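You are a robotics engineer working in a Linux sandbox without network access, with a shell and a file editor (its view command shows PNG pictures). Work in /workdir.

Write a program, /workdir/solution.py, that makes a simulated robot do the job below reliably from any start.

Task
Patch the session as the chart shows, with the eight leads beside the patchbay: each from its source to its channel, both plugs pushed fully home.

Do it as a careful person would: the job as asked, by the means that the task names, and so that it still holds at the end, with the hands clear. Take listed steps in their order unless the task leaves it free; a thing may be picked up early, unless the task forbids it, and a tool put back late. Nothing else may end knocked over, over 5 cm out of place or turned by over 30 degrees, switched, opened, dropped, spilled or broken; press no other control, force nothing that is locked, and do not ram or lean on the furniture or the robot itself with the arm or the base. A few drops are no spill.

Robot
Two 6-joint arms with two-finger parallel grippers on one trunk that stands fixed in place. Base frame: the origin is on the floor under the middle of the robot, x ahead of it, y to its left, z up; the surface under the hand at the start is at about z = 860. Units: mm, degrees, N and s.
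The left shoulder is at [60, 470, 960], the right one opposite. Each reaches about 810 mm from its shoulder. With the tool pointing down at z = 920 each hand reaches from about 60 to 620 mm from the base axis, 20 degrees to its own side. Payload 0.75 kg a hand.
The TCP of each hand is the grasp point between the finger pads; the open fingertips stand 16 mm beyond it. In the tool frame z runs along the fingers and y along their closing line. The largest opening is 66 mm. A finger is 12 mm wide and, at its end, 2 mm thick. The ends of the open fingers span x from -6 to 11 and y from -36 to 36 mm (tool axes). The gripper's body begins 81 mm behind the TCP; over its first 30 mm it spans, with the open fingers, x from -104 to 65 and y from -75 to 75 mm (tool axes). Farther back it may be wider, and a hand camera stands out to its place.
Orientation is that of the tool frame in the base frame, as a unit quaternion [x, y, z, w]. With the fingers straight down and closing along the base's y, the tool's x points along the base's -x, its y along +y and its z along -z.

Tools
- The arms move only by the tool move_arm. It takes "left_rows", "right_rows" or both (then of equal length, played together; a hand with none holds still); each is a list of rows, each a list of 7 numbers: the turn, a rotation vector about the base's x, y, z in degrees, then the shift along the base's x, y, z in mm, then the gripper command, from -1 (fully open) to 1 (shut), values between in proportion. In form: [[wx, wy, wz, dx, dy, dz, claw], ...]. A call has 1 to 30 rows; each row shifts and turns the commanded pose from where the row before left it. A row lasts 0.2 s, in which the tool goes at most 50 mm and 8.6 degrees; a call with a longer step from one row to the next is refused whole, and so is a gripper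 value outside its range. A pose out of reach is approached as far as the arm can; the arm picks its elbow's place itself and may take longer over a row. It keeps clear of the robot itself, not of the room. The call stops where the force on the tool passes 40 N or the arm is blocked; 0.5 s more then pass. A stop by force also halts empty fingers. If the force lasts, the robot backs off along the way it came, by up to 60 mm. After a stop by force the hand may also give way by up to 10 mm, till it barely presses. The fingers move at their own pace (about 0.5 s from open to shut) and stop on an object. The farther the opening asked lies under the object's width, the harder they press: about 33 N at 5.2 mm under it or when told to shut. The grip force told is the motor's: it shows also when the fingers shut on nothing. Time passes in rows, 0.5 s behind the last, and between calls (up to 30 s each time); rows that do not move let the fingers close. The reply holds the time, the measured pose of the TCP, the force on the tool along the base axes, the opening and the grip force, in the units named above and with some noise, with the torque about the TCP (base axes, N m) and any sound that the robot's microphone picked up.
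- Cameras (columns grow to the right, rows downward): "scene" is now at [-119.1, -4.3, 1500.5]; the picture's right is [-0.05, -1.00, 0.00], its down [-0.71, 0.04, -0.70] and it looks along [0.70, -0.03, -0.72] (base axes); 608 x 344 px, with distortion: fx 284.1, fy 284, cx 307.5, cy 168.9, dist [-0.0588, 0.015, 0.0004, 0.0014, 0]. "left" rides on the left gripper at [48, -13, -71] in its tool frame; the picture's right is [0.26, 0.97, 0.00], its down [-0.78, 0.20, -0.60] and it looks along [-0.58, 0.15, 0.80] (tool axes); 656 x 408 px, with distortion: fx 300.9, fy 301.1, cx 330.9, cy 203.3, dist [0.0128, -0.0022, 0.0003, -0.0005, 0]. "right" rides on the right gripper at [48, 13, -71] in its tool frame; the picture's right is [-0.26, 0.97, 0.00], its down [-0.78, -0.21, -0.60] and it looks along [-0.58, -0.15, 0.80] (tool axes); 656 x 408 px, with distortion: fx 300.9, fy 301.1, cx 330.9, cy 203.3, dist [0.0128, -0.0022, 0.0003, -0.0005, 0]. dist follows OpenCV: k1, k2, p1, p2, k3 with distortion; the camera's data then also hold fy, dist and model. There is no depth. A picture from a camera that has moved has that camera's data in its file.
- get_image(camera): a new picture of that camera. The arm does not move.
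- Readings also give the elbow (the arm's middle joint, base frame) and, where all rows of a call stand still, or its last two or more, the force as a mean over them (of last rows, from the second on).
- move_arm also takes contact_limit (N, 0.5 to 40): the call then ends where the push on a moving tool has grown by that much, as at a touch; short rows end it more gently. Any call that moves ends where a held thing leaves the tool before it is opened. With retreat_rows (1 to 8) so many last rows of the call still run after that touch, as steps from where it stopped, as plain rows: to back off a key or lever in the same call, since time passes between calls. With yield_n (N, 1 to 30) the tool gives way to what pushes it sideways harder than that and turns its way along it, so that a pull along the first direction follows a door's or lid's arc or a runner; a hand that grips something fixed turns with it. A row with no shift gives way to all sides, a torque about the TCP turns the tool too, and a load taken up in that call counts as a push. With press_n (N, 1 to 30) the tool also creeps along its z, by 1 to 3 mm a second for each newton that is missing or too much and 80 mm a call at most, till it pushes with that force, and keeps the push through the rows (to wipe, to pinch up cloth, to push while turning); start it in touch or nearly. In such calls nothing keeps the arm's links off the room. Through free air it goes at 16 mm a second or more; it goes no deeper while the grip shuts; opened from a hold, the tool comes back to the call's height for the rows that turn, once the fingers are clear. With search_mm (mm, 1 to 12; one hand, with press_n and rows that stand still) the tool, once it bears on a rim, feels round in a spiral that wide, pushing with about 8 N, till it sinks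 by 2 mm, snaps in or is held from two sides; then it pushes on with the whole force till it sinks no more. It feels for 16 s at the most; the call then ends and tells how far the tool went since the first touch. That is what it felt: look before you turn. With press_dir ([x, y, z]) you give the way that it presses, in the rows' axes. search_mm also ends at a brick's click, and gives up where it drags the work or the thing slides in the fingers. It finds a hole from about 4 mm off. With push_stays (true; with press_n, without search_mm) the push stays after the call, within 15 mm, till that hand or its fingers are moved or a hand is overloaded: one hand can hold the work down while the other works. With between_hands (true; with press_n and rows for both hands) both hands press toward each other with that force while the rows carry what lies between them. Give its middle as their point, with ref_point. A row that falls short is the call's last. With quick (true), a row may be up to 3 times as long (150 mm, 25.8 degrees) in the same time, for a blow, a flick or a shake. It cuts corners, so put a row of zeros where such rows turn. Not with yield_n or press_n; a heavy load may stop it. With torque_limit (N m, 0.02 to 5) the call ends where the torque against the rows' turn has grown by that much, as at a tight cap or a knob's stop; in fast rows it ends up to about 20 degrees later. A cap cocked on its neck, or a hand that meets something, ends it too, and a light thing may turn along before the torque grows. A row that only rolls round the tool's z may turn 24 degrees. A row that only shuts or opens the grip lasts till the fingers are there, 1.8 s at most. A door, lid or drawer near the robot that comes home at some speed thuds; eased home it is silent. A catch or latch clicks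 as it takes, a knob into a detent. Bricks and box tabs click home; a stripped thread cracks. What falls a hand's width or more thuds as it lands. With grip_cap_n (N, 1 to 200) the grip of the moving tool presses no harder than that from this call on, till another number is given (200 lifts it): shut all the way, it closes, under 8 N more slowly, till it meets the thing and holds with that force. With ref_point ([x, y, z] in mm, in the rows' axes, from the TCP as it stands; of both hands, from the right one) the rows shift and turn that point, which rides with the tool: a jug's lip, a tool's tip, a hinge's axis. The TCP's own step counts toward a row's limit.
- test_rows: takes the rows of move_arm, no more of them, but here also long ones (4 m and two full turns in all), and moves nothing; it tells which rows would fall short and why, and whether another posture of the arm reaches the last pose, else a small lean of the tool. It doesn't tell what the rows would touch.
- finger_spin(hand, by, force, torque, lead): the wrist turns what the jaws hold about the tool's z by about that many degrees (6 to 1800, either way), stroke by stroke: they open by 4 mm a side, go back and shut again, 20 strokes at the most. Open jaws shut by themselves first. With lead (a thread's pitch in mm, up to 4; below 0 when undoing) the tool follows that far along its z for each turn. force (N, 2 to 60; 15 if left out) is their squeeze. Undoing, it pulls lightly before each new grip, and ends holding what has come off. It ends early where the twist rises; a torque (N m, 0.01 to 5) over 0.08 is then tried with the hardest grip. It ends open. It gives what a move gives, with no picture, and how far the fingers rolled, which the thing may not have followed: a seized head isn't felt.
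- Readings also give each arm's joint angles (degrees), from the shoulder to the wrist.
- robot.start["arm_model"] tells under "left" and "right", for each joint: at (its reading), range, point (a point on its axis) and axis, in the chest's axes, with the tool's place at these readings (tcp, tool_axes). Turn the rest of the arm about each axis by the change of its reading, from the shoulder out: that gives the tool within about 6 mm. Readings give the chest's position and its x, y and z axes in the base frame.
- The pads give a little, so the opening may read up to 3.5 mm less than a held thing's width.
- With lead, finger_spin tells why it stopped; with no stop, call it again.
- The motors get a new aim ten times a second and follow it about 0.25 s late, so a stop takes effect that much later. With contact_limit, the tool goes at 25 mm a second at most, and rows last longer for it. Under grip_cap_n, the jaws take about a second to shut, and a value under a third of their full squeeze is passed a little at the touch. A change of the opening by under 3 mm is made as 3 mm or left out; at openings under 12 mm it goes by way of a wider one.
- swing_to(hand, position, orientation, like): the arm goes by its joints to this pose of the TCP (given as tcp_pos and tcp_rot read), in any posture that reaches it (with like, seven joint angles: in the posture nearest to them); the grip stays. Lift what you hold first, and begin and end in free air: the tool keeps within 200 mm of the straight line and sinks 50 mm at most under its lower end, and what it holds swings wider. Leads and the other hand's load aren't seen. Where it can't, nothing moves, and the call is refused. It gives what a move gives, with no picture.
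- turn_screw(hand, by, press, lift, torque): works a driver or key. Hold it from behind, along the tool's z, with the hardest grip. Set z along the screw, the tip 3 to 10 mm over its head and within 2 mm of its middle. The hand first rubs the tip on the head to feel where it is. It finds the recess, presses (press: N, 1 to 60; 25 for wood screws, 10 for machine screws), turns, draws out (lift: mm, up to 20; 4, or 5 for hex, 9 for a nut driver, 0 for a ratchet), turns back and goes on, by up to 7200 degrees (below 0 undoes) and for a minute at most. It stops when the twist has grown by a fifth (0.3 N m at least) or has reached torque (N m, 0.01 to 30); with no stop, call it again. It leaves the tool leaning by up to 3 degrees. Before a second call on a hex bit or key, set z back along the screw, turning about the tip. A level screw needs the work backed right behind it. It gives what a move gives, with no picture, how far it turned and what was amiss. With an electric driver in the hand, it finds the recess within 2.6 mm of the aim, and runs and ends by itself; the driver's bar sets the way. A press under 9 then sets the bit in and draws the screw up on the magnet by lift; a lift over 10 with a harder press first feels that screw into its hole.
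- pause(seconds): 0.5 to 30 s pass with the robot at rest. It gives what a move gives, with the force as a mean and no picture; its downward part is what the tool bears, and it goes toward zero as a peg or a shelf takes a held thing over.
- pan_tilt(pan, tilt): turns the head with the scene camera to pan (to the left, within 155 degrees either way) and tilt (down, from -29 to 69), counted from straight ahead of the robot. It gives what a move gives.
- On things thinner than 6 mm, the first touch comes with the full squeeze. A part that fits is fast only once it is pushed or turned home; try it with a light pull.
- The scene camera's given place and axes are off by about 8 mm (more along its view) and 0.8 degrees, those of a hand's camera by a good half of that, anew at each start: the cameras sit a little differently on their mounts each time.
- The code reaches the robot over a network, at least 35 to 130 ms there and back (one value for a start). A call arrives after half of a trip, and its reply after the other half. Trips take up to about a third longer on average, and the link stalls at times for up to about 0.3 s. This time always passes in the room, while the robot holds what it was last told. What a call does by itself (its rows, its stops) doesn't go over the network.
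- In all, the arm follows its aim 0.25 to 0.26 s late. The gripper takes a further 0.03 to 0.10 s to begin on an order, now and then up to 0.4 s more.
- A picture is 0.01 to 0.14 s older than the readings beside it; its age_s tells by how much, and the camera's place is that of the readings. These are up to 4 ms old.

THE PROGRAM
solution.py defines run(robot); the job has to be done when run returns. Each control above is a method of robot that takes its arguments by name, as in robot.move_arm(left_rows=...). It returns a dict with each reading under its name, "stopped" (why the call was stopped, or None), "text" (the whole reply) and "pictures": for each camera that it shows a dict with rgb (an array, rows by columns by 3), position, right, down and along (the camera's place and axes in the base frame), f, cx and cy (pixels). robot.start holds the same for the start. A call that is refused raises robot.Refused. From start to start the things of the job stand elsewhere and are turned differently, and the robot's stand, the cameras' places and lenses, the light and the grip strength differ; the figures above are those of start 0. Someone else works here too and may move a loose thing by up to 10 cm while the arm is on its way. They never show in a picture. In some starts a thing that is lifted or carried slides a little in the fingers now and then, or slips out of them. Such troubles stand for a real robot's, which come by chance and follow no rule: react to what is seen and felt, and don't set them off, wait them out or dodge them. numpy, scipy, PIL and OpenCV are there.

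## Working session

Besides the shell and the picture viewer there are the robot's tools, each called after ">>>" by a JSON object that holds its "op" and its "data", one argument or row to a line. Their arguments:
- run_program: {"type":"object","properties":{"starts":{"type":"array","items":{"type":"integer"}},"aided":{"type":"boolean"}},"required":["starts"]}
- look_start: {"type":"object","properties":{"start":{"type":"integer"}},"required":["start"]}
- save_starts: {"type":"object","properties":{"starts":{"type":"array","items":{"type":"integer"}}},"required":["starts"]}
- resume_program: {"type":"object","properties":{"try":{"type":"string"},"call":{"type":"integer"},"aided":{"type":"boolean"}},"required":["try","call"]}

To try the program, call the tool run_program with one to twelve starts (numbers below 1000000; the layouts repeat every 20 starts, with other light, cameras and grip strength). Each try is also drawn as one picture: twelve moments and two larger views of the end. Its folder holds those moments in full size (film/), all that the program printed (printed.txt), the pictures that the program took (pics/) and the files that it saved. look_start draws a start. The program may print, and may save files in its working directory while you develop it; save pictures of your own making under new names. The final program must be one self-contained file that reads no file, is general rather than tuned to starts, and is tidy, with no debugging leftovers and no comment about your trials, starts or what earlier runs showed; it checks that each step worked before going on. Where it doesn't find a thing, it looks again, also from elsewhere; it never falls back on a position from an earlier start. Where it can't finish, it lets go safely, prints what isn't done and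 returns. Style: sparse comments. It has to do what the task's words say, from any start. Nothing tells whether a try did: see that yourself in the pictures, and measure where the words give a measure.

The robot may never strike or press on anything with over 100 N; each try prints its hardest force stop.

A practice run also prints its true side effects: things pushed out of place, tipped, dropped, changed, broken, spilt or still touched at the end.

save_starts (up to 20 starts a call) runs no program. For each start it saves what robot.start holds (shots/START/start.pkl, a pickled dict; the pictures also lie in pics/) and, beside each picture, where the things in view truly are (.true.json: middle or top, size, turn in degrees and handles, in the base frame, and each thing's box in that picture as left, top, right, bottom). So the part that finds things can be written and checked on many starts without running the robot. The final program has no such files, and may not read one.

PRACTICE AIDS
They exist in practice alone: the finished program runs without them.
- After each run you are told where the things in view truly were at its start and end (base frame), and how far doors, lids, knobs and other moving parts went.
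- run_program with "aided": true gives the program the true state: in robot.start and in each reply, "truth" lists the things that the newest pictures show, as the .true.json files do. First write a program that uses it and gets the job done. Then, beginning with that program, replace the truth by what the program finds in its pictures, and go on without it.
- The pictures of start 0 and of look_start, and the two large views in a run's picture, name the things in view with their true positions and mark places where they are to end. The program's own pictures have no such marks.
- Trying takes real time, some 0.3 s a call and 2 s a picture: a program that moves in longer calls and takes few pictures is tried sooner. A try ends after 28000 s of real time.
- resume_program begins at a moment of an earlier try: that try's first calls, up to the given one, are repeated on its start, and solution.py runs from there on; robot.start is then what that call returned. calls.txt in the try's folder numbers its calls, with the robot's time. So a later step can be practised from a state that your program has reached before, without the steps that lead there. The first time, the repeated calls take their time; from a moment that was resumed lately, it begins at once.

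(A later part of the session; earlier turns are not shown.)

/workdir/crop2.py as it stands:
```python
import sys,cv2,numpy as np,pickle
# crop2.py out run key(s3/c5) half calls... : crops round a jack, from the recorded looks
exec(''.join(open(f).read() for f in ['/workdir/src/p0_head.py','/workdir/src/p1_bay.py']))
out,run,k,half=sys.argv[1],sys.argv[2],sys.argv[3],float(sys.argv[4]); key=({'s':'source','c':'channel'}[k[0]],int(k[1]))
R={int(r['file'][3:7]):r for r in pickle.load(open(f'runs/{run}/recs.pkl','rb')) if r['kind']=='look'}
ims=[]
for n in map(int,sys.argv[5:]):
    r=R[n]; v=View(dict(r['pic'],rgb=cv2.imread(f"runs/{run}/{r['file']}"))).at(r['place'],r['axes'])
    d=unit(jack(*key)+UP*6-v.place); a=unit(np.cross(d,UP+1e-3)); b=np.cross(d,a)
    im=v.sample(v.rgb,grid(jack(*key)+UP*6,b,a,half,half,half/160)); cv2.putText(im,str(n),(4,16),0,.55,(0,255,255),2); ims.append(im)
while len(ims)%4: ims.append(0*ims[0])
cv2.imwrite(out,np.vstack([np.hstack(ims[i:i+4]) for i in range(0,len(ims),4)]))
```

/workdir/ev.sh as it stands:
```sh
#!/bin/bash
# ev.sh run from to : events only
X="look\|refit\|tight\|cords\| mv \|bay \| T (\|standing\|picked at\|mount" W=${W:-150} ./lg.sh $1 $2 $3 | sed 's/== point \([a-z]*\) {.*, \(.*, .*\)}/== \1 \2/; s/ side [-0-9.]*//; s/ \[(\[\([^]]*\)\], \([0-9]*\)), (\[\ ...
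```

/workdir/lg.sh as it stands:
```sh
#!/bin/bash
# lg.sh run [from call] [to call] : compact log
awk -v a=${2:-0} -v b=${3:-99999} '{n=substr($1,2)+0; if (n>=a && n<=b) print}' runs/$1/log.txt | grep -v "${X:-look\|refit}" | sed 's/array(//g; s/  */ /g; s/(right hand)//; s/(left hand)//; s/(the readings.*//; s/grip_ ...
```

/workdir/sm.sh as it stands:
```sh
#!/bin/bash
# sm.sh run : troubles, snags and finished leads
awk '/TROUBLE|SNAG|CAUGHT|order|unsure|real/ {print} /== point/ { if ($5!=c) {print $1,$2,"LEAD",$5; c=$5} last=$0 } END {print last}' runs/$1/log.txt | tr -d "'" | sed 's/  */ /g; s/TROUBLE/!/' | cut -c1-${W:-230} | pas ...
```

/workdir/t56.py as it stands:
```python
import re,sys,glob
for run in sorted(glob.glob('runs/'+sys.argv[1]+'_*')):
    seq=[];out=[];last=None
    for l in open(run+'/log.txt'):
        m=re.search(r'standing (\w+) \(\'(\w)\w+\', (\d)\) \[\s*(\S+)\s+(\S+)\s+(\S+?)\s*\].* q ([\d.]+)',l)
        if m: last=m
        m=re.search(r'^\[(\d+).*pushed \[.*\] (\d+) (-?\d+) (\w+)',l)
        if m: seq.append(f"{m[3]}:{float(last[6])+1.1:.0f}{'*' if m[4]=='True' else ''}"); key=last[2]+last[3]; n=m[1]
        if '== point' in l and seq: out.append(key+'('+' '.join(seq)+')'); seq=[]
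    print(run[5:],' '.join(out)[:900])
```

>>> {"op": "run_program", "data": {
  "starts": [114,117,105,110],
  "aided": false
}}

```text
start 114: the program ran to its end; ended at 1701 s after 1535 calls; force stops 13, the hardest at 47 N; side effects: patch pink lead is still touched; picture: runs/024_start114/film.png
truly, at the start (base frame, mm): red patch lead middle [392.0, 298.0, 882.0]; red patch plug middle [289.0, 309.0, 866.0], turned 93.0 degrees; red patch plug middle [291.0, 273.0, 866.0], turned 93.0 degrees; blue patch lead middle [465.0, -161.0, 863.0]; blue patch plug middle [358.0, -156.0, 866.0], turned 97.0 degrees; blue patch plug middle [362.0, -192.0, 867.0], turned 98.0 degrees; yellow patch lead middle [389.0, 438.0, 863.0]; yellow patch plug middle [284.0, 462.0, 866.0], turned 87.0 degrees; yellow patch plug middle [282.0, 426.0, 866.0], turned 87.0 degrees; green patch lead middle [398.0, -325.0, 863.0]; green patch plug middle [291.0, -305.0, 866.0], turned 89.0 degrees; green patch plug middle [291.0, -341.0, 866.0], turned 89.0 degrees; orange patch lead middle [421.0, 376.0, 863.0]; orange patch plug middle [314.0, 388.0, 866.0], turned 93.0 degrees; orange patch plug middle [316.0, 352.0, 866.0], turned 93.0 degrees; white patch lead middle [351.0, -222.0, 863.0]
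truly, at the end (base frame, mm): red patch lead middle [288.0, 123.0, 944.0]; red patch plug middle [257.0, 117.0, 916.0], turned -86.0 degrees; red patch plug middle [316.0, 194.0, 916.0], turned 2.0 degrees; blue patch lead middle [280.0, 185.0, 933.0]; blue patch plug middle [316.0, 156.0, 916.0], turned 121.0 degrees; blue patch plug middle [256.0, 193.0, 920.0], turned -89.0 degrees; yellow patch lead middle [282.0, 49.0, 946.0]; yellow patch plug middle [317.0, 118.0, 916.0], turned 12.0 degrees; yellow patch plug middle [258.0, 41.0, 916.0], turned 142.0 degrees; green patch lead middle [284.0, 136.0, 962.0]; green patch plug middle [317.0, 80.0, 916.0], turned -64.0 degrees; green patch plug middle [256.0, 155.0, 916.0], turned 38.0 degrees; orange patch lead middle [282.0, 25.0, 938.0]; orange patch plug middle [318.0, 42.0, 916.0], turned -2.0 degrees; orange patch plug middle [259.0, -35.0, 916.0], turned -178.0 degrees; white patch lead middle [276.0, 48.0, 954.0]
 ~~~~~~~^^^^^^^^^^^^^^^^^^^^^^^^^^^^^^^^^^^^^^^^^^^^^^^^^^^^^^^^^^^^^^^^^^^^^^^^^^^^^^^^^^^
  File "solution.py", line 686, in go
    self.follow(path, **options)
    ~~~~~~~~~~~^^^^^^^^^^^^^^^^^
  File "solution.py", line 716, in follow
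    reply = self.play(rows[first:first + 30], **options)
  File "solution.py", line 780, in play
    reply = self.robot.move_arm(**{self.name + "_rows": rows}, **options)
  File "solution.py", line 1837, in call
    if Dev.clock>Dev.until: raise RuntimeError('out of time')
                            ^^^^^^^^^^^^^^^^^^^^^^^^^^^^^^^^^
RuntimeError: out of time

start 117: the program ran to its end; ended at 1333 s after 1189 calls; force stops 4, the hardest at 50 N; side effects: none; picture: runs/024_start117/film.png
truly, at the start (base frame, mm): red patch lead middle [518.0, 161.0, 893.0]; red patch plug middle [431.0, 206.0, 866.0], turned 77.0 degrees; red patch plug middle [423.0, 171.0, 866.0], turned 77.0 degrees; blue patch lead middle [507.0, -280.0, 863.0]; blue patch plug middle [401.0, -262.0, 866.0], turned 90.0 degrees; blue patch plug middle [401.0, -298.0, 866.0], turned 90.0 degrees; yellow patch lead middle [490.0, 350.0, 863.0]; yellow patch plug middle [382.0, 362.0, 866.0], turned 93.0 degrees; yellow patch plug middle [384.0, 326.0, 866.0], turned 93.0 degrees; green patch lead middle [506.0, -423.0, 863.0]; green patch plug middle [400.0, -408.0, 866.0], turned 91.0 degrees; green patch plug middle [400.0, -444.0, 866.0], turned 90.0 degrees; orange patch lead middle [491.0, 261.0, 863.0]; orange patch plug middle [386.0, 286.0, 866.0], turned 86.0 degrees; orange patch plug middle [384.0, 250.0, 866.0], turned 86.0 degrees; white patch lead middle [507.0, -352.0, 863.0]
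truly, at the end (base frame, mm): red patch lead middle [401.0, 18.0, 941.0]; red patch plug middle [374.0, 3.0, 916.0], turned -119.0 degrees; red patch plug middle [435.0, 79.0, 916.0], turned -7.0 degrees; blue patch lead middle [397.0, 66.0, 943.0]; blue patch plug middle [434.0, 40.0, 916.0], turned 58.0 degrees; blue patch plug middle [375.0, 79.0, 916.0], turned 77.0 degrees; yellow patch lead middle [394.0, -52.0, 946.0]; yellow patch plug middle [434.0, 2.0, 916.0], turned -7.0 degrees; yellow patch plug middle [373.0, -73.0, 916.0], turned 100.0 degrees; green patch lead middle [385.0, -27.0, 970.0]; green patch plug middle [374.0, 42.0, 916.0], turned -140.0 degrees; green patch plug middle [433.0, -35.0, 916.0], turned 50.0 degrees; orange patch lead middle [414.0, -112.0, 937.0]; orange patch plug middle [432.0, -74.0, 916.0], turned -72.0 degrees; orange patch plug middle [371.0, -149.0, 916.0], turned -163.0 degrees; white patch lead middle [387.0, -44.0, 949.0]
[] 3

start 105: the program ran to its end; ended at 1577 s after 1433 calls; force stops 0; side effects: none; picture: runs/024_start105/film.png
truly, at the start (base frame, mm): red patch lead middle [499.0, 118.0, 885.0]; red patch plug middle [402.0, 147.0, 866.0], turned 85.0 degrees; red patch plug middle [398.0, 111.0, 866.0], turned 85.0 degrees; blue patch lead middle [508.0, -320.0, 863.0]; blue patch plug middle [401.0, -308.0, 866.0], turned 93.0 degrees; blue patch plug middle [403.0, -344.0, 866.0], turned 93.0 degrees; yellow patch lead middle [507.0, 295.0, 865.0]; yellow patch plug middle [401.0, 312.0, 866.0], turned 90.0 degrees; yellow patch plug middle [401.0, 276.0, 866.0], turned 90.0 degrees; green patch lead middle [508.0, -474.0, 863.0]; green patch plug middle [401.0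, -456.0, 866.0], turned 90.0 degrees; green patch plug middle [401.0, -492.0, 866.0], turned 90.0 degrees; orange patch lead middle [474.0, 222.0, 863.0]; orange patch plug middle [367.0, 236.0, 866.0], turned 92.0 degrees; orange patch plug middle [368.0, 200.0, 866.0], turned 92.0 degrees; white patch lead middle [508.0, -402.0, 863.0]
truly, at the end (base frame, mm): red patch lead middle [399.0, -36.0, 938.0]; red patch plug middle [358.0, -47.0, 916.0], turned -125.0 degrees; red patch plug middle [418.0, 29.0, 916.0], turned -10.0 degrees; blue patch lead middle [353.0, 10.0, 939.0]; blue patch plug middle [418.0, -10.0, 916.0], turned 44.0 degrees; blue patch plug middle [358.0, 29.0, 916.0], turned 104.0 degrees; yellow patch lead middle [379.0, -113.0, 946.0]; yellow patch plug middle [418.0, -47.0, 917.0], turned -26.0 degrees; yellow patch plug middle [358.0, -123.0, 916.0], turned 120.0 degrees; green patch lead middle [376.0, -88.0, 972.0]; green patch plug middle [358.0, -9.0, 916.0], turned -175.0 degrees; green patch plug middle [418.0, -85.0, 916.0], turned 47.0 degrees; orange patch lead middle [390.0, -161.0, 944.0]; orange patch plug middle [418.0, -123.0, 916.0], turned -67.0 degrees; orange patch plug middle [358.0, -200.0, 916.0], turned -114.0 degrees; white patch lead middle [380.0, -96.0, 943.0]
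[] 6

start 110: the program ran to its end; ended at 1700 s after 1265 calls; force stops 3, the hardest at 44 N; side effects: patch green lead b is still touched; patch green lead is still touched; picture: runs/024_start110/film.png
truly, at the start (base frame, mm): red patch lead middle [457.0, 249.0, 863.0]; red patch plug middle [351.0, 268.0, 866.0], turned 90.0 degrees; red patch plug middle [351.0, 232.0, 866.0], turned 90.0 degrees; blue patch lead middle [510.0, -193.0, 864.0]; blue patch plug middle [403.0, -180.0, 866.0], turned 93.0 degrees; blue patch plug middle [406.0, -215.0, 866.0], turned 95.0 degrees; yellow patch lead middle [457.0, 394.0, 863.0]; yellow patch plug middle [351.0, 412.0, 866.0], turned 90.0 degrees; yellow patch plug middle [351.0, 376.0, 866.0], turned 90.0 degrees; green patch lead middle [458.0, -374.0, 863.0]; green patch plug middle [351.0, -356.0, 866.0], turned 90.0 degrees; green patch plug middle [351.0, -392.0, 866.0], turned 90.0 degrees; orange patch lead middle [457.0, 322.0, 863.0]; orange patch plug middle [351.0, 340.0, 866.0], turned 90.0 degrees; orange patch plug middle [351.0, 304.0, 866.0], turned 90.0 degrees; white patch lead middle [410.0, -263.0, 863.0]
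truly, at the end (base frame, mm): red patch lead middle [363.0, 98.0, 941.0]; red patch plug middle [342.0, 85.0, 916.0], turned -121.0 degrees; red patch plug middle [401.0, 162.0, 917.0], turned -11.0 degrees; blue patch lead middle [372.0, 161.0, 944.0]; blue patch plug middle [402.0, 123.0, 916.0], turned 117.0 degrees; blue patch plug middle [341.0, 161.0, 916.0], turned 113.0 degrees; yellow patch lead middle [385.0, 9.0, 990.0]; yellow patch plug middle [402.0, 85.0, 920.0], turned 4.0 degrees; yellow patch plug middle [343.0, 9.0, 917.0], turned 95.0 degrees; green patch lead middle [316.0, -80.0, 943.0]; green patch plug middle [370.0, -165.0, 868.0], turned 134.0 degrees; green patch plug middle [344.0, -29.0, 939.0], turned 1.0 degrees; orange patch lead middle [368.0, -5.0, 940.0]; orange patch plug middle [344.0, -67.0, 916.0], turned 165.0 degrees; white patch lead middle [363.0, 22.0, 973.0]; white patch plug middle [343.0, 47.0, 916.0], turned -127.0 degrees
 "solution.py", line 1445, in enter
    hand.go(at(-9), pace=7)
    ~~~~~~~^^^^^^^^^^^^^^^^
  File "solution.py", line 686, in go
    self.follow(path, **options)
    ~~~~~~~~~~~^^^^^^^^^^^^^^^^^
  File "solution.py", line 716, in follow
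    reply = self.play(rows[first:first + 30], **options)
  File "solution.py", line 780, in play
    reply = self.robot.move_arm(**{self.name + "_rows": rows}, **options)
  File "solution.py", line 1837, in call
    if Dev.clock>Dev.until: raise RuntimeError('out of time')
                            ^^^^^^^^^^^^^^^^^^^^^^^^^^^^^^^^^
RuntimeError: out of time
```

```bash
cd /workdir; for r in 114 117 105 110; do echo "--- $r"; W=200 ./sm.sh 024_start$r | sed 's/unsure {[^}]*}*/unsure/g; s/{1: [^}]*}//'; done; python3 t56.py 024
```

```text
--- 114
[23 44] order (blue, red, orange, yellow, purple, white, green, pink)  [23 44] LEAD start [31 57] LEAD blue [66 101] ! a cord is caught [182 249] ! the fingers have caught a cord with the plug [235 300] ! a plug has left its jack [338 410] ! the plug doesnt go home [383 453] ! the plug doesnt go home [448 520] ! the plug doesnt go home [482 552] ! the plug doesnt go home [538 606] ! the plug doesnt go home [583 652] LEAD red [729 811] LEAD orange [830 921] LEAD yellow [970 1074] LEAD purple [1165 1278] LEAD white [1256 1384] LEAD green [1415 1567] LEAD pink  self.patch_all(order) [1535 1701] real 7374.08 [1502 1666] == point pink {s2: bl0, c1: bl0, s1: re0, c3: re0, s5: or0, c7: or0, s3: ye0, c5: ye0, c8: pu0, s7: pu0, s6: wh0, c4: wh0, s4: gr0, c2: gr0, s8: pi0, c6: pi3}
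--- 117
[21 44] order (red, orange, yellow, purple, blue, white, green, pink)  [21 44] LEAD start [29 58] LEAD red [118 161] LEAD orange [289 343] LEAD yellow [387 450] LEAD purple [561 638] LEAD blue [709 796] LEAD white [800 902] LEAD green [898 1012] LEAD pink [1031 1161] ! the plug doesnt go home [1078 1212] ! the plug doesnt go home [1127 1262] ! the plug doesnt go home [1185 1328] unsure [1189 1333] real 5735.56 [1174 1310] == point pink {s1: re0, c3: re0, c7: or0, s5: or0, s3: ye0, c5: ye0, s7: pu0, c8: pu0, c1: bl0, s2: bl0, s6: wh0, c4: wh0, s4: gr0, c2: gr0, s8: pi0, c6: pi0}
--- 105
[21 38] order (red, orange, yellow, purple, blue, white, green, pink)  [21 38] LEAD start [29 51] LEAD red [132 163] LEAD orange [302 338] LEAD yellow [433 472] ! a plug is not where it was [435 473] LEAD purple [540 594] ! a cord is caught [633 721] ! the fingers missed the plug [655 749] ! the arm was stopped [804 899] LEAD blue [953 1054] LEAD white [1092 1204] ! the plug doesnt go home [1144 1254] ! the plug doesnt go home [1198 1309] LEAD green [1301 1417] LEAD pink [1429 1572] unsure [1433 1577] real 6608.77 [1418 1555] == point pink {s1: re0, c3: re0, c7: or0, s5: or0, s3: ye0, c5: ye0, s7: pu0, c8: pu0, c1: bl0, s2: bl0, s6: wh0, c4: wh0, s4: gr0, c2: gr0, s8: pi0, c6: pi0}
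--- 110
[23 43] order (blue, red, orange, yellow, purple, white, green, pink)  [23 43] LEAD start [33 63] LEAD blue [192 234] LEAD red [293 353] LEAD orange [399 470] LEAD yellow [529 619] ! the plug doesnt go home [576 667] ! the plug doesnt go home [619 713] ! the plug doesnt go home [645 740] LEAD purple [798 914] LEAD white [892 1029] LEAD green [985 1136] ! the fingers have caught a cord with the plug [995 1151] ! the fingers have caught a cord with the plug [1012 1170] ! a cord is caught [1079 1320] ! the arm was stopped [1082 1323] ! the arm was stopped [1086 1327] ! a cord is caught [1140 1444] ! a cord is caught [1196 1567] ! a cord is caught  self.patch_all(order) [1265 1700] real 6843.89 [1240 1665] == point green {c1: bl0, s2: bl0, s1: re0, c3: re0, s5: or0, c7: or0, s3: ye0, c5: ye0, c8: pu0, s7: pu0, s6: wh0, c4: wh0}
024_start105 s1(15:-0*) c3(16:0*) s5(14:2 24:-0*) c7(17:0*) s3(16:10 21:3 25:0*) c5(18:0*) c8(21:8 25:1*) s7(18:0*) s2(19:1*) c1(14:0*) s6(15:5 20:0*) c4(19:4 28:3 29:1*) c4(21:5 29:4 31:4) c4(20:4 26:3 31:3) c4(22:0 27:0 31:1) s4(20:0*) c2(18:1*) s8(18:4 30:2) s8(18:-0*) c6(15:0*)
024_start110 c1(14:5 23:0*) s2(10:-1*) s1(16:10 21:1*) c3(15:5 24:0*) s5(12:1 21:-1*) c7(16:12 26:2*) s3(12:6 22:0*) c5(7:5 19:4 30:3) c5(19:3 28:3*) c5(17:3 27:3 30:2 32:2) c5(20:4 24:2 35:2 43:1) c5(19:1 26:1 33:0) s7(14:0*) c8(14:11 18:0*) s6(18:1*) c4(19:4 29:0*)
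024_start114 s2(21:19 43:8*) c1(12:16 6:5 24:4 27:3 26:3 25:3 22:3 21:3) c1(24:5 30:4 34:4) c1(21:4 31:4) c1(23:5 31:4 43:4 43:5 43:4 43:4) c1(10:3 27:2 32:2 43:3) c1(23:4 31:5 43:4) c1(8:15 26:11 34:10 43:4*) s1(14:9 16:1*) c3(18:12 23:4 33:4) c3(22:4 30:2*) s5(10:1*) c7(12:2*) s3(12:12 17:1 22:-1*) c5(10:5 21:3 27:3 28:3 37:3) c5(18:1*) s7(17:0*) c8(23:13 43:13 43:13 43:13) c8(22:13 25:1*) s6(17:3 23:4*) c4(16:10 29:-0*) c2(24:15 19:0*) s4(23:20 43:1*) s8(14:2 20:-0*) c6(18:4 26:4 33:3)
024_start117 s1(10:4 24:-0*) c3(9:6 18:0*) s5(15:0*) c7(8:1*) s3(14:11 20:2 28:-0*) c5(15:10 18:0*) c8(12:0*) s7(20:12 22:-1*) s2(12:-1*) c1(14:2*) s6(16:1*) c4(17:0*) s4(12:10 21:-0*) c2(16:0*) s8(15:-0*) c6(21:6 26:6 28:5 43:5) c6(27:7 28:8 32:6) c6(21:8 26:7 32:4) c6(22:3 29:3 30:2 32:2 43:2) c6(21:5 25:4 31:4 43:1*)
```

```bash
cd /workdir && for r in 114 117 105 110; do echo "-- $r"; grep -h "under\|raking\|tips at\|TROUBLE\|pop" runs/024_start$r/log.txt | sed 's/\[[-0-9 ]*\]$//; s/ bearing.*//; s/mv . .*gap/mv/; s/  */ /g' | cut -c1-60 | sed 's/^\[[0-9]* [0-9]*\] \(raking\|tips\)/\1/' | paste -sd' '; done
```

```text
-- 114
[66 101] TROUBLE a cord is caught [182 249] TROUBLE the fingers have caught a cord with the pl [235 300] TROUBLE a plug has left its jack [298 371] under 300 0.68  raking 0.08 300 -60.0 tips at 2.09 [338 410] TROUBLE the plug doesn't go home [343 416] under 330 0.61  raking 0.36 330 -15.0 tips at 1.27 [383 453] TROUBLE the plug doesn't go home [388 460] under 330 0.73  raking 0.1 330 -60.0 tips at 2.15 [448 520] TROUBLE the plug doesn't go home [482 552] TROUBLE the plug doesn't go home [487 558] under 345 0.71  raking 0.28 345 -15.0 tips at 1.59 [538 606] TROUBLE the plug doesn't go home [679 761] under 330 0.74  raking 0.23 330 -30.0 tips at 1.14 [926 1029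] under 165 0.58  raking 0.34 165 165.0 tips at 4.12 [1506 1671] under 225 0.45  raking 0.45 225 -150.0 tips at 5.35
-- 117
[989 1119] under 300 0.82  raking 1.02 300 -90.0 tips at 4.21 [1031 1161] TROUBLE the plug doesn't go home [1036 1167] under 300 0.83  raking 0.51 300 -30.0 tips at 1.23 [1078 1212] TROUBLE the plug doesn't go home [1083 1217] under 315 0.85  raking 0.61 315 -90.0 tips at 2.56 [1127 1262] TROUBLE the plug doesn't go home [1132 1268] under 345 0.51  raking 0.29 90 90.0 tips at 2.0
-- 105
[433 472] TROUBLE a plug is not where it was [540 594] TROUBLE a cord is caught [633 721] TROUBLE the fingers missed the plug [655 749] TROUBLE the arm was stopped [1045 1158] under 15 0.75  raking 0.26 15 15.0 tips at 2.26 [1092 1204] TROUBLE the plug doesn't go home [1097 1210] under 30 0.73  raking 0.48 30 45.0 tips at 2.45 [1144 1254] TROUBLE the plug doesn't go home [1149 1260] under 30 0.72  raking 0.34 30 15.0 tips at -0.45 [1339 1470] under 105 0.8  raking 0.56 105 90.0 tips at 2.56
-- 110
[490 580] under 315 0.83  raking 1.92 315 -45.0 tips at 3.13 [529 619] TROUBLE the plug doesn't go home [534 625] under 165 0.68  raking 0.47 165 180.0 tips at 5.39 [576 667] TROUBLE the plug doesn't go home [581 674] under 345 0.83  raking 1.94 345 -45.0 tips at 3.24 [619 713] TROUBLE the plug doesn't go home [985 1136] TROUBLE the fingers have caught a cord with the p [995 1151] TROUBLE the fingers have caught a cord with the p [1012 1170] TROUBLE a cord is caught [1079 1320] TROUBLE the arm was stopped [1082 1323] TROUBLE the arm was stopped [1086 1327] TROUBLE a cord is caught [1140 1444] TROUBLE a cord is caught [1196 1567] TROUBLE a cord is caught
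```

```bash
cd /workdir && cat > cr.sh <<'E'
#!/bin/bash
# cr.sh out run key half from to [max] : crops of all looks in a range
N=$(grep -h "look [lr] " runs/$2/log.txt | sed 's/^\[\([0-9]*\) .*/\1/' | awk -v a=$5 -v b=$6 '$1>=a && $1<=b' | uniq | head -${7:-24})
python3 crop2.py $1 $2 $3 $4 $N
E
chmod +x cr.sh; sed -i 's/half\/160/half\/110/; s/%4/%6/; s/i+4\]/i+6]/; s/len(ims),4)/len(ims),6)/' crop2.py; ./cr.sh v/a.png 024_start114 c1 34 255 400 42; W=120 ./ev.sh 024_start114 31 300 | cut -c1-120 | grep -v "grasp\|plugs\|held\|pivot\|tug"
```

```text
[31 57] == point blue {}
[31 57] route [((C, 6), (S, 2)), ((C, 3), (C, 1))]
[38 68] route [((C, 6), (S, 2)), ((C, 3), (C, 1))]
[47 80] now wound 0.0
[57 89] == point blue {c6: bl11}
[66 101] TROUBLE a cord is caught
[74 110] == point blue {c6: bl11}
[106 166] == point blue {c6: bl11}
[106 166] route [((C, 6), (S, 2)), ((C, 3), (C, 1))]
[117 180] route [((C, 6), (S, 2)), ((C, 3), (C, 1))]
[117 180] wound 187.95 145.83 168.2 swing 50.0
[135 199] now wound 147.02
[147 209] == point blue {c6: bl11, c3: bl9}
[152 217] height (C, 3) 10.25 10.25
[158 224] wound -57.93 -63.71 -0.04 swing 30.0
[161 225] now wound -63.73
[175 237] == point blue {c6: bl11, c1: bl13}
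[179 240] height (C, 6) 12.79 12.79
[182 249] TROUBLE the fingers have caught a cord with the plug
[185 251] == point blue {c6: bl13, c1: bl13}
[189 256] height (C, 6) 12.08 12.08
[195 264] wound -143.44 -131.99 57.71 swing -30.0
[203 270] now wound -132.88
[213 279] == point blue {c1: bl13, s2: bl12}
[217 282] height (S, 2) 12.57 12.57
[220 285] closed at [ 0.5 -0.8 3.7] gap 6.2
[222 287] height (S, 2) 17.66 17.66
[222 287] pushed [-0.1 -0. 10.8] 16 21 False 17.66 [0. 0.]
[224 289] pushed [0.3 0.3 0.4] 23 43 True 0 [0. 0.]
[228 294] == point blue {c1: bl13, s2: bl0}
[235 300] TROUBLE a plug has left its jack
[238 302] == point blue {s2: bl0}
[248 317] == point blue {s2: bl0}
[248 317] route [((S, 2), (S, 2)), ((C, 1), (C, 1))]
[259 330] route [((S, 2), (S, 2)), ((C, 1), (C, 1))]
[259 330] wound -150.44 27.15 31.88 swing 0.0
[267 339] now wound 24.32
[276 347] height (C, 1) 16.0 16.0
[276 347] pushed [ 0.9 0.1 13.6] 16 12 False 16.0 [0. 0.]
[278 349] height (C, 1) 5.26 5.26
[278 349] pushed [-0.7 -0.2 2.1] 23 6 False 5.26 [0. 0.]
[280 351] height (C, 1) 3.27 3.27
[280 351] pushed [-0.7 -0. -0.5] 30 24 False 3.27 [0. 0.]
[282 353] height (C, 1) 2.83 2.83
[282 353] pushed [-0.8 0.1 -1.7] 37 27 False 2.83 [0. 0.]
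[284 355] height (C, 1) 2.75 2.75
[284 355] pushed [-0.9 0.2 -1.9] 37 26 False 2.75 [0. 0.]
[286 357] height (C, 1) 2.72 2.72
[286 357] pushed [-1. 0.4 -2.2] 37 25 False 2.72 [0. 0.]
[288 359] height (C, 1) 2.74 2.74
[288 359] pushed [-1.2 0.6 -4.4] 37 22 False 2.74 [0. 0.]
[290 361] height (C, 1) 2.82 2.82
[290 361] pushed [-1.3 0.8 -5. ] 37 21 False 2.82 [0. 0.]
[293 363] height (C, 1) 3.26 3.26
[294 365] == point blue {s2: bl0, c1: bl3}
[298 371] under 300 0.68 [0 1 1 1 1 1 1 0 3 3 3 3 4 2 0 1 1 1 1 2 7 5 2 1]
[298 371] raking 0.08 300 -60.0 bearing 120.0 tilt 7.97
```

View /workdir/v/a.png

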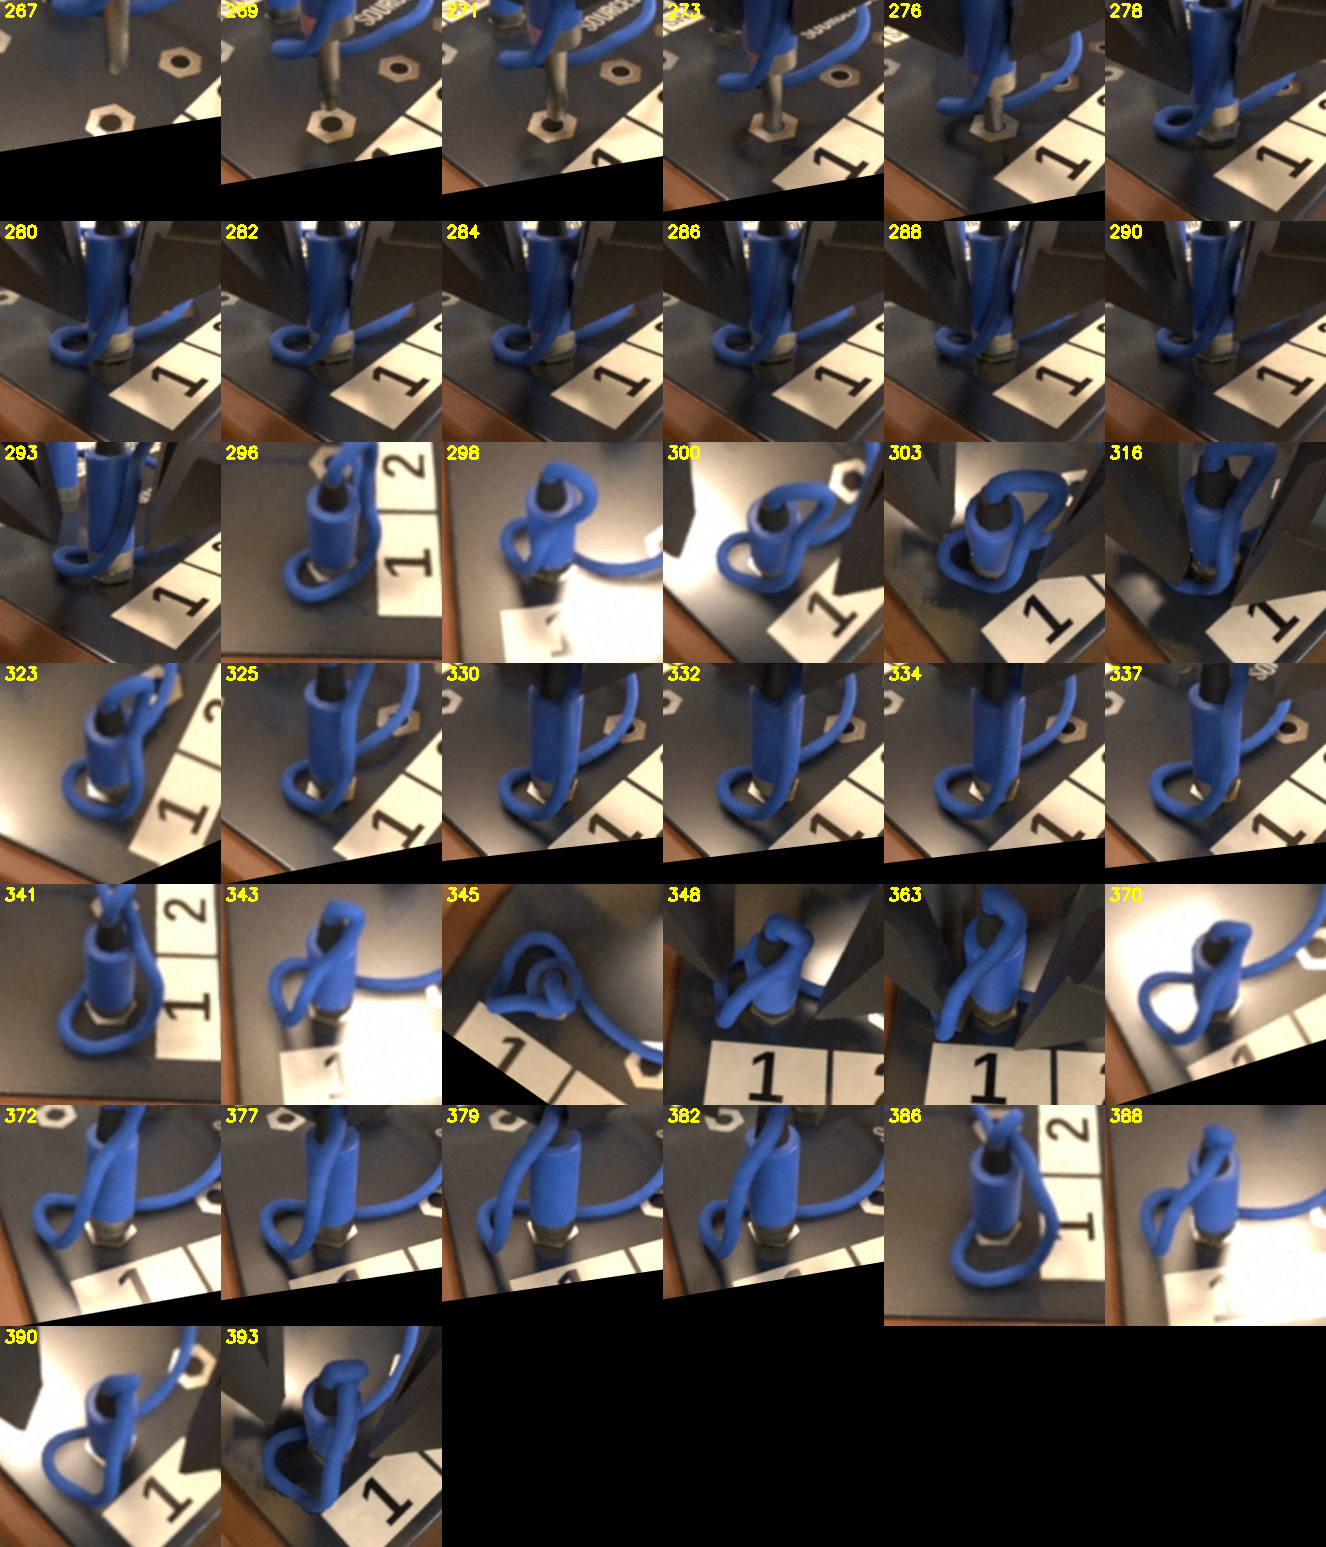

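```bash
cd /workdir && cat > cu.sh <<'E'
#!/bin/bash
# cu.sh run : call numbers of the looks in each unpinch (2 views, tips, bearings after, hover)
awk '/look [lr] /{n=substr($1,2); if(n!=b){a=b;b=n; if(k>0){printf "%s ",n;k--}}} /under /{printf "%s %s ",a,b} /tips at/{printf "%s ",b; k=3}' runs/$1/log.txt
E
chmod +x cu.sh; python3 crop2.py v/a.png 024_start117 c6 34 $(./cu.sh 024_start117); python3 crop2.py v/b.png 024_start105 c4 34 $(./cu.sh 024_start105 | cut -d' ' -f1-18);  python3 crop2.py v/c.png 024_start110 c5 34 $(./cu.sh 024_start110); python3 -c "
import cv2,numpy as np
cv2.imwrite('v/b.png',np.vstack([cv2.imread('v/b.png'),cv2.imread('v/c.png')]))"; for r in 114 117 105 110; do grep -h -B3 -A3 "tips at" runs/024_start$r/log.txt | grep "mv\|tips" | sed 's/.*F \(\[[^]]*\]\).*/\1/; s/.*tips at/h/' | paste -sd' ' | sed 's/  */ /g'; done
```

```text
[-3.9 8.6 -1.6] [ 2.3 -4.5 11.1] h 2.09 [-6.2 11.5 2.3] [-0.2 -0.8 -6.5] [ 1.9 -3.2 -2.8] [1. 1.1 3.1] [ 1.6 -1.1 5.5] h 1.27 [-9.7 9. 3.4] [-1. -0.6 -5.7] [ 1.7 -3. -3.5] [-0.8 3.1 1.8] [-0.9 -2.6 14.2] h 2.15 [-6.2 9.8 5.3] [-0.2 -0.7 -5.2] [-2.3 0.3 -5.8] [ 0. -1. 3.6] [ 0.2 -1.6 3.7] h 1.59 [-7.4 6.2 -0.9] [ 0. 0. -5.7] [-0.1 -0.1 -5.4] [-3.4 1.7 2.6] [ 1. -1.7 3.8] h 1.14 [-6.9 9. -0.1] [ 0.1 0.2 -5.1] [-0.8 2. -5.5] [ 5.9 -11.6 -0.7] [ 0. -1.5 5.9] h 4.12 [ 6.1 -13.1 0.1] [-0.4 0.9 -5.8] [-0.7 -0.1 -4.8] [ 5.4 12.6 -1.4] [-4.1 -6.8 6.1] h 5.35 [ 5.9 14.3 1.9] [-0.7 0.7 -6.7] [ 0.8 5.9 -3.8]
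[ 8.7 8.4 -1.1] [-0.2 -1.9 5.1] h 4.21 [ 8.5 9.9 -0.8] [ 0.6 1.4 -5.5] [-0.4 0.1 -4.8] [-1.8 -0.7 2.1] [ 7.8 5.7 10. ] h 1.23 [-13. -7.9 3. ] [ 0.5 1.2 -5.2] [ 4.7 4.2 -2.2] [ 2.4 3.9 -1.1] [0.4 0.8 5.1] h 2.56 [ 7.8 10.3 -0.3] [ 1. 0.6 -5.2] [ 1.9 2. -3.6] [ 4.7 7. -1. ] [5.6 7.8 8.5] h 2.0 [ -8.4 -13.3 -2.2] [ 3.1 4.9 -3. ] [ 0.6 -1. -4. ]
[6.9 8.3 2.5] [ 4. 3.9 11.3] h 2.26 [-16.6 -15.9 7.1] [-4.5 -3.8 -5.2] [-3.9 -5.1 -4. ] [1.5 2.9 1.2] [ 5.2 5.8 20.2] h 2.45 [-23.1 -28.3 15.8] [-18.4 -25.3 -2.5] [-15.3 -20.7 -1.3] [-2.5 -2.4 0.6] [7. 6.2 9.2] h -0.45 [-14.9 -15.1 1.6] [-10.7 -11.1 -1.8] [-3.5 -2.7 0.8] [ 0.7 0.7 -0.2] [4.1 3.3 9.3] h 2.56 [ -9. -10. -0.4] [ 1.7 -0.9 -5.5] [ 2.2 0.8 -4.6]
[-4.9 6.1 1. ] [ 5. -8.4 11.3] h 3.13 [-11.9 14.3 -0.1] [-2.7 2.6 -6.7] [-1.4 0.7 -5.5] [-1.3 0.7 -5. ] [ 0.7 -3.6 5.2] h 5.39 [ 10.4 -17.4 1.4] [ 0.4 -0.2 -7.2] [-0.7 0.8 -5.7] [-7.1 12.3 -2.9] [0.9 0.7 4. ] h 3.24 [-10. 15. -1.7] [-3.6 3.5 -6.5] [ 2.1 -2.5 -0.5]
```

View /workdir/v/a.png

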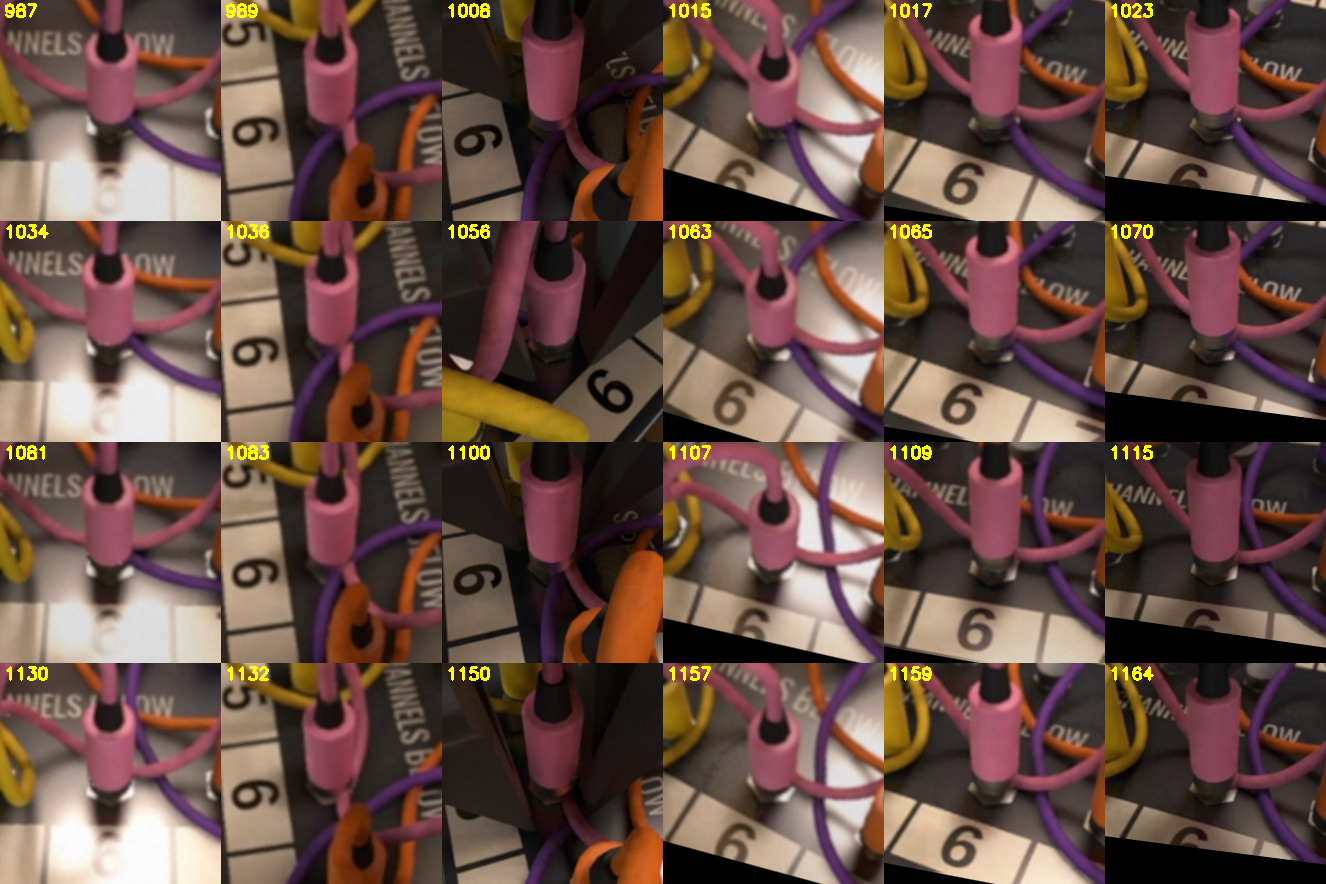

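View /workdir/v/b.png

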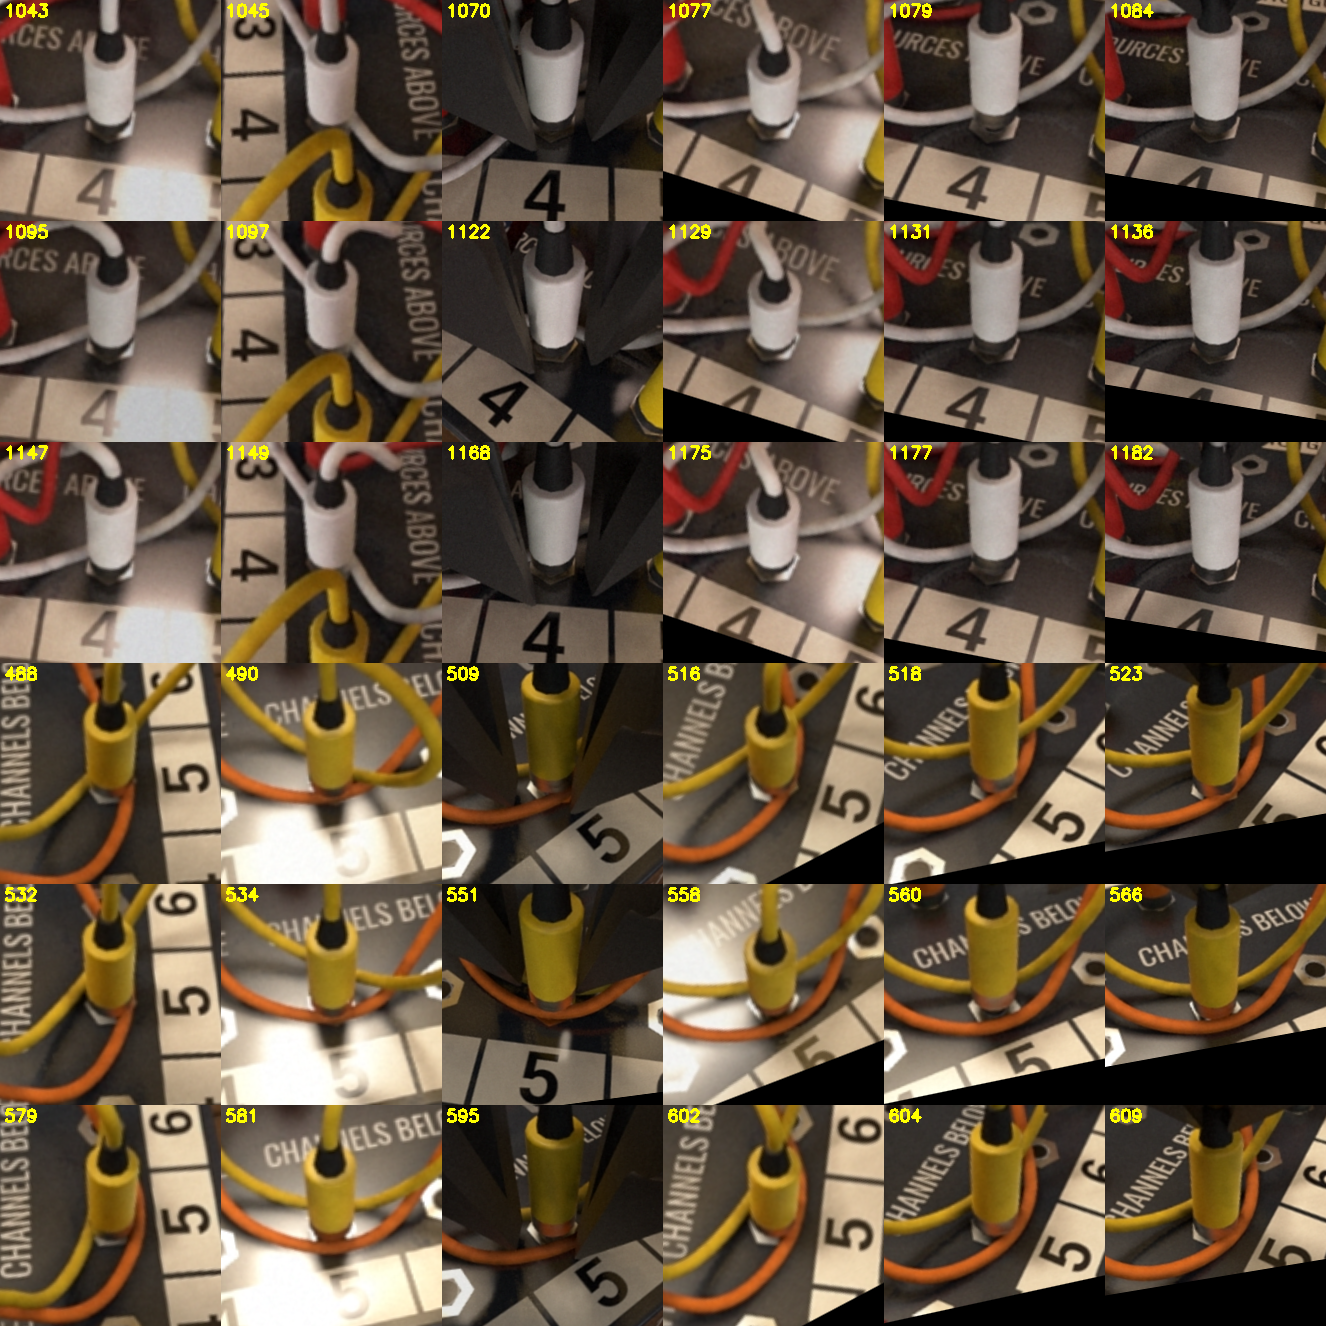

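```bash
cd /workdir && grep -h "standing blue\|height\|pushed" runs/024_start114/log.txt | awk '{n=substr($1,2)+0} n>560 && n<580' | cut -c1-110; echo; W=125 ./ev.sh 024_start110 885 1265 | cut -c1-125 | grep -v "grasp\|plugs pink\|now wound\|height" | sed 's/== point green {.*c4: wh0/==/; s/== point green {c1.*/==/' | head -90
```

```text
[565 631]    standing blue ('channel', 1) [-0.5  1.4 14.1] [ 0.2 -2.1] q 0.22 None
[565 631]    height ('channel', 1) 13.66 13.66
[565 631]    pushed [-0.6  1.1  9.7] 16 8 False 13.66 [0. 0.]
[567 634]    standing blue ('channel', 1) [-1.1  1.3  9.8] [ 0.9 -2.4] q 0.2 None
[567 634]    height ('channel', 1) 9.44 9.44
[567 634]    pushed [-1.1  0.3  3.2] 23 26 False 9.44 [0. 0.]
[569 636]    standing blue ('channel', 1) [-0.5  0.2  8.8] [ 0.3 -0.3] q 0.16 None
[569 636]    pushed [-0.6 -0.4  2.4] 30 34 False 4.36 [0. 0.]
[571 638]    standing blue ('channel', 1) [-0.5 -0.4  2.8] [-0.9  1.8] q 0.23 None
[571 638]    pushed [-0.9 -0.3  2.8] 50 43 True 0 [0. 0.]
[574 640]    standing blue ('channel', 1) [0.6 0.6 2.9] [-2.4 -1.4] q 0.14 None

[887 1023] plugs green [([ -15., -420., -43.]), 179, 0, 0.64), ([ -15., -385., -43.]), 179, 0, 0.64)]
[892 1029] held [ 3.3 -0.5 11. ] angle 81.26 q 0.45 tip [ -58.1 -421. 29.8] []
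[892 1029] ==
[892 1029] route [((C, 6), (C, 2)), ((S, 4), (S, 4))]
[892 1029] pivot 2.35 1 0 [ 25.1 -168.4 -33.5] 20.0
[901 1041] held [ 2.7 -0.6 9.9] angle 26.38 q 0.49 tip [ 25.3 -186.3 11.9] []
[901 1041] route [((C, 6), (C, 2)), ((S, 4), (S, 4))]
[910 1053] held [ 2.8 -0.5 9.6] angle 26.42 q 0.54 tip [-32.1 -56.8 29.6] []
[920 1063] ==
[922 1066] plugs green [([ 20., -224., -25.]), -83, -27, 0.58)]
[924 1069] plugs green [([ 20., -224., -25.]), -83, -27, 0.66)]
[930 1076] held [ 5.9 -0.2 6.4] angle 53.85 q 0.5 tip [ 26.4 -262.5 8.8] []
[930 1076] ==
[930 1076] route [((C, 6), (C, 2)), ((S, 4), (S, 4))]
[930 1076] pivot 1.59 2 0 [ -0. -168.6 -33.8] 20.0
[942 1092] held [ 7. -0.7 6.8] angle 25.58 q 0.53 tip [ -0. -184.5 8.9] []
[942 1092] route [((C, 6), (C, 2)), ((S, 4), (S, 4))]
[942 1092] wound 189.11 145.13 130.65 swing 30.0
[957 1108] held [ 7. -0.6 7. ] angle 25.83 q 0.49 tip [28.6 20.3 25.5] []
[975 1124] ==
[985 1136] TROUBLE the fingers have caught a cord with the plug
[988 1139] ==
[995 1151] TROUBLE the fingers have caught a cord with the plug
[998 1154] ==
[1009 1167] tug [ 0.9 1. -5.2]
[1009 1167] wound 142.35 40.07 -102.43 swing -40.0
[1010 1168] tug [ 0.1 4.1 -5.5]
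[1011 1169] tug [ 2.7 2.5 -8.2]
[1012 1170] TROUBLE a cord is caught
[1016 1174] tug [-0.6 -4.7 -7. ]
[1020 1178] ==
[1078 1319] ==
[1078 1319] route [((C, 6), (C, 2)), ((S, 4), (S, 4))]
[1079 1320] TROUBLE the arm was stopped
[1081 1321] ==
[1081 1321] route [((C, 6), (C, 2)), ((S, 4), (S, 4))]
[1082 1323] TROUBLE the arm was stopped
[1084 1324] ==
[1084 1324] route [((C, 6), (C, 2)), ((S, 4), (S, 4))]
[1085 1326] tug [ 3.7 6.9 -16.2]
[1086 1327] TROUBLE a cord is caught
[1088 1330] tug [ 4.1 9. -16.4]
[1092 1335] ==
[1131 1432] plugs green [([-23., -42., 43.]), -108, -57, 0.49)]
[1133 1434] plugs green [([-24., -42., 43.]), -109, -57, 0.49)]
[1138 1440] held [ 2.3 -0.3 6.7] angle 47.14 q 0.44 tip [-36.5 -72.8 38.2] []
[1138 1440] ==
[1138 1440] route [((C, 6), (C, 2)), ((S, 4), (S, 4))]
[1138 1440] pivot 2.09 1 0 [ 24.8 -168.8 -34. ] 20.0
[1139 1442] tug [-0.1 4.7 -7.3]
[1140 1444] TROUBLE a cord is caught
[1142 1446] tug [ 2.5 3.2 -8.7]
[1146 1451] ==
[1186 1553] plugs green [([-21., -42., 42.]), -95, -56, 0.46)]
[1188 1555] plugs green [([-22., -42., 40.]), -96, -45, 0.55)]
[1193 1561] held [ 3.6 -0.4 0.5] angle 52.27 q 0.49 tip [-26.6 -77. 43.5] []
[1193 1561] ==
[1193 1561] route [((C, 6), (C, 2)), ((S, 4), (S, 4))]
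[1193 1561] pivot 2.16 1 0 [ 27.2 -168.7 -33.8] 20.0
[1194 1563] tug [ 1. 3. -5.3]
[1195 1565] tug [-2.4 7.5 -6.4]
[1196 1567] TROUBLE a cord is caught
[1209 1584] ==
[1229 1645] plugs green [([ 13., -241., -43.]), -91, 0, 0.57)]
[1233 1656] plugs green [([ 15., -244., -43.]), -91, 0, 0.61)]
[1235 1659] plugs green [([ 15., -243., -43.]), -91, 0, 0.68)]
[1240 1665] held [ 4.4 -0.3 10.4] angle 90.74 q 0.42 tip [ 11.6 -293.5 27.8] []
[1240 1665] ==
[1240 1665] route [((C, 6), (C, 2)), ((S, 4), (S, 4))]
[1240 1665] pivot 1.41 1 0 [ 25.3 -168.2 -33. ] 20.0
[1248 1680] held [ 3.7 -0.4 9. ] angle 31.56 q 0.52 tip [ 23.9 -181.5 13.2] []
[1248 1680] route [((C, 6), (C, 2)), ((S, 4), (S, 4))]
[1257 1692] held [ 3.6 -0.5 9.1] angle 32.13 q 0.46 tip [-33.4 -58.8 25.9] []
[1265 1700] Traceback (most recent call last):
[1265 1700] real 6843.89
```

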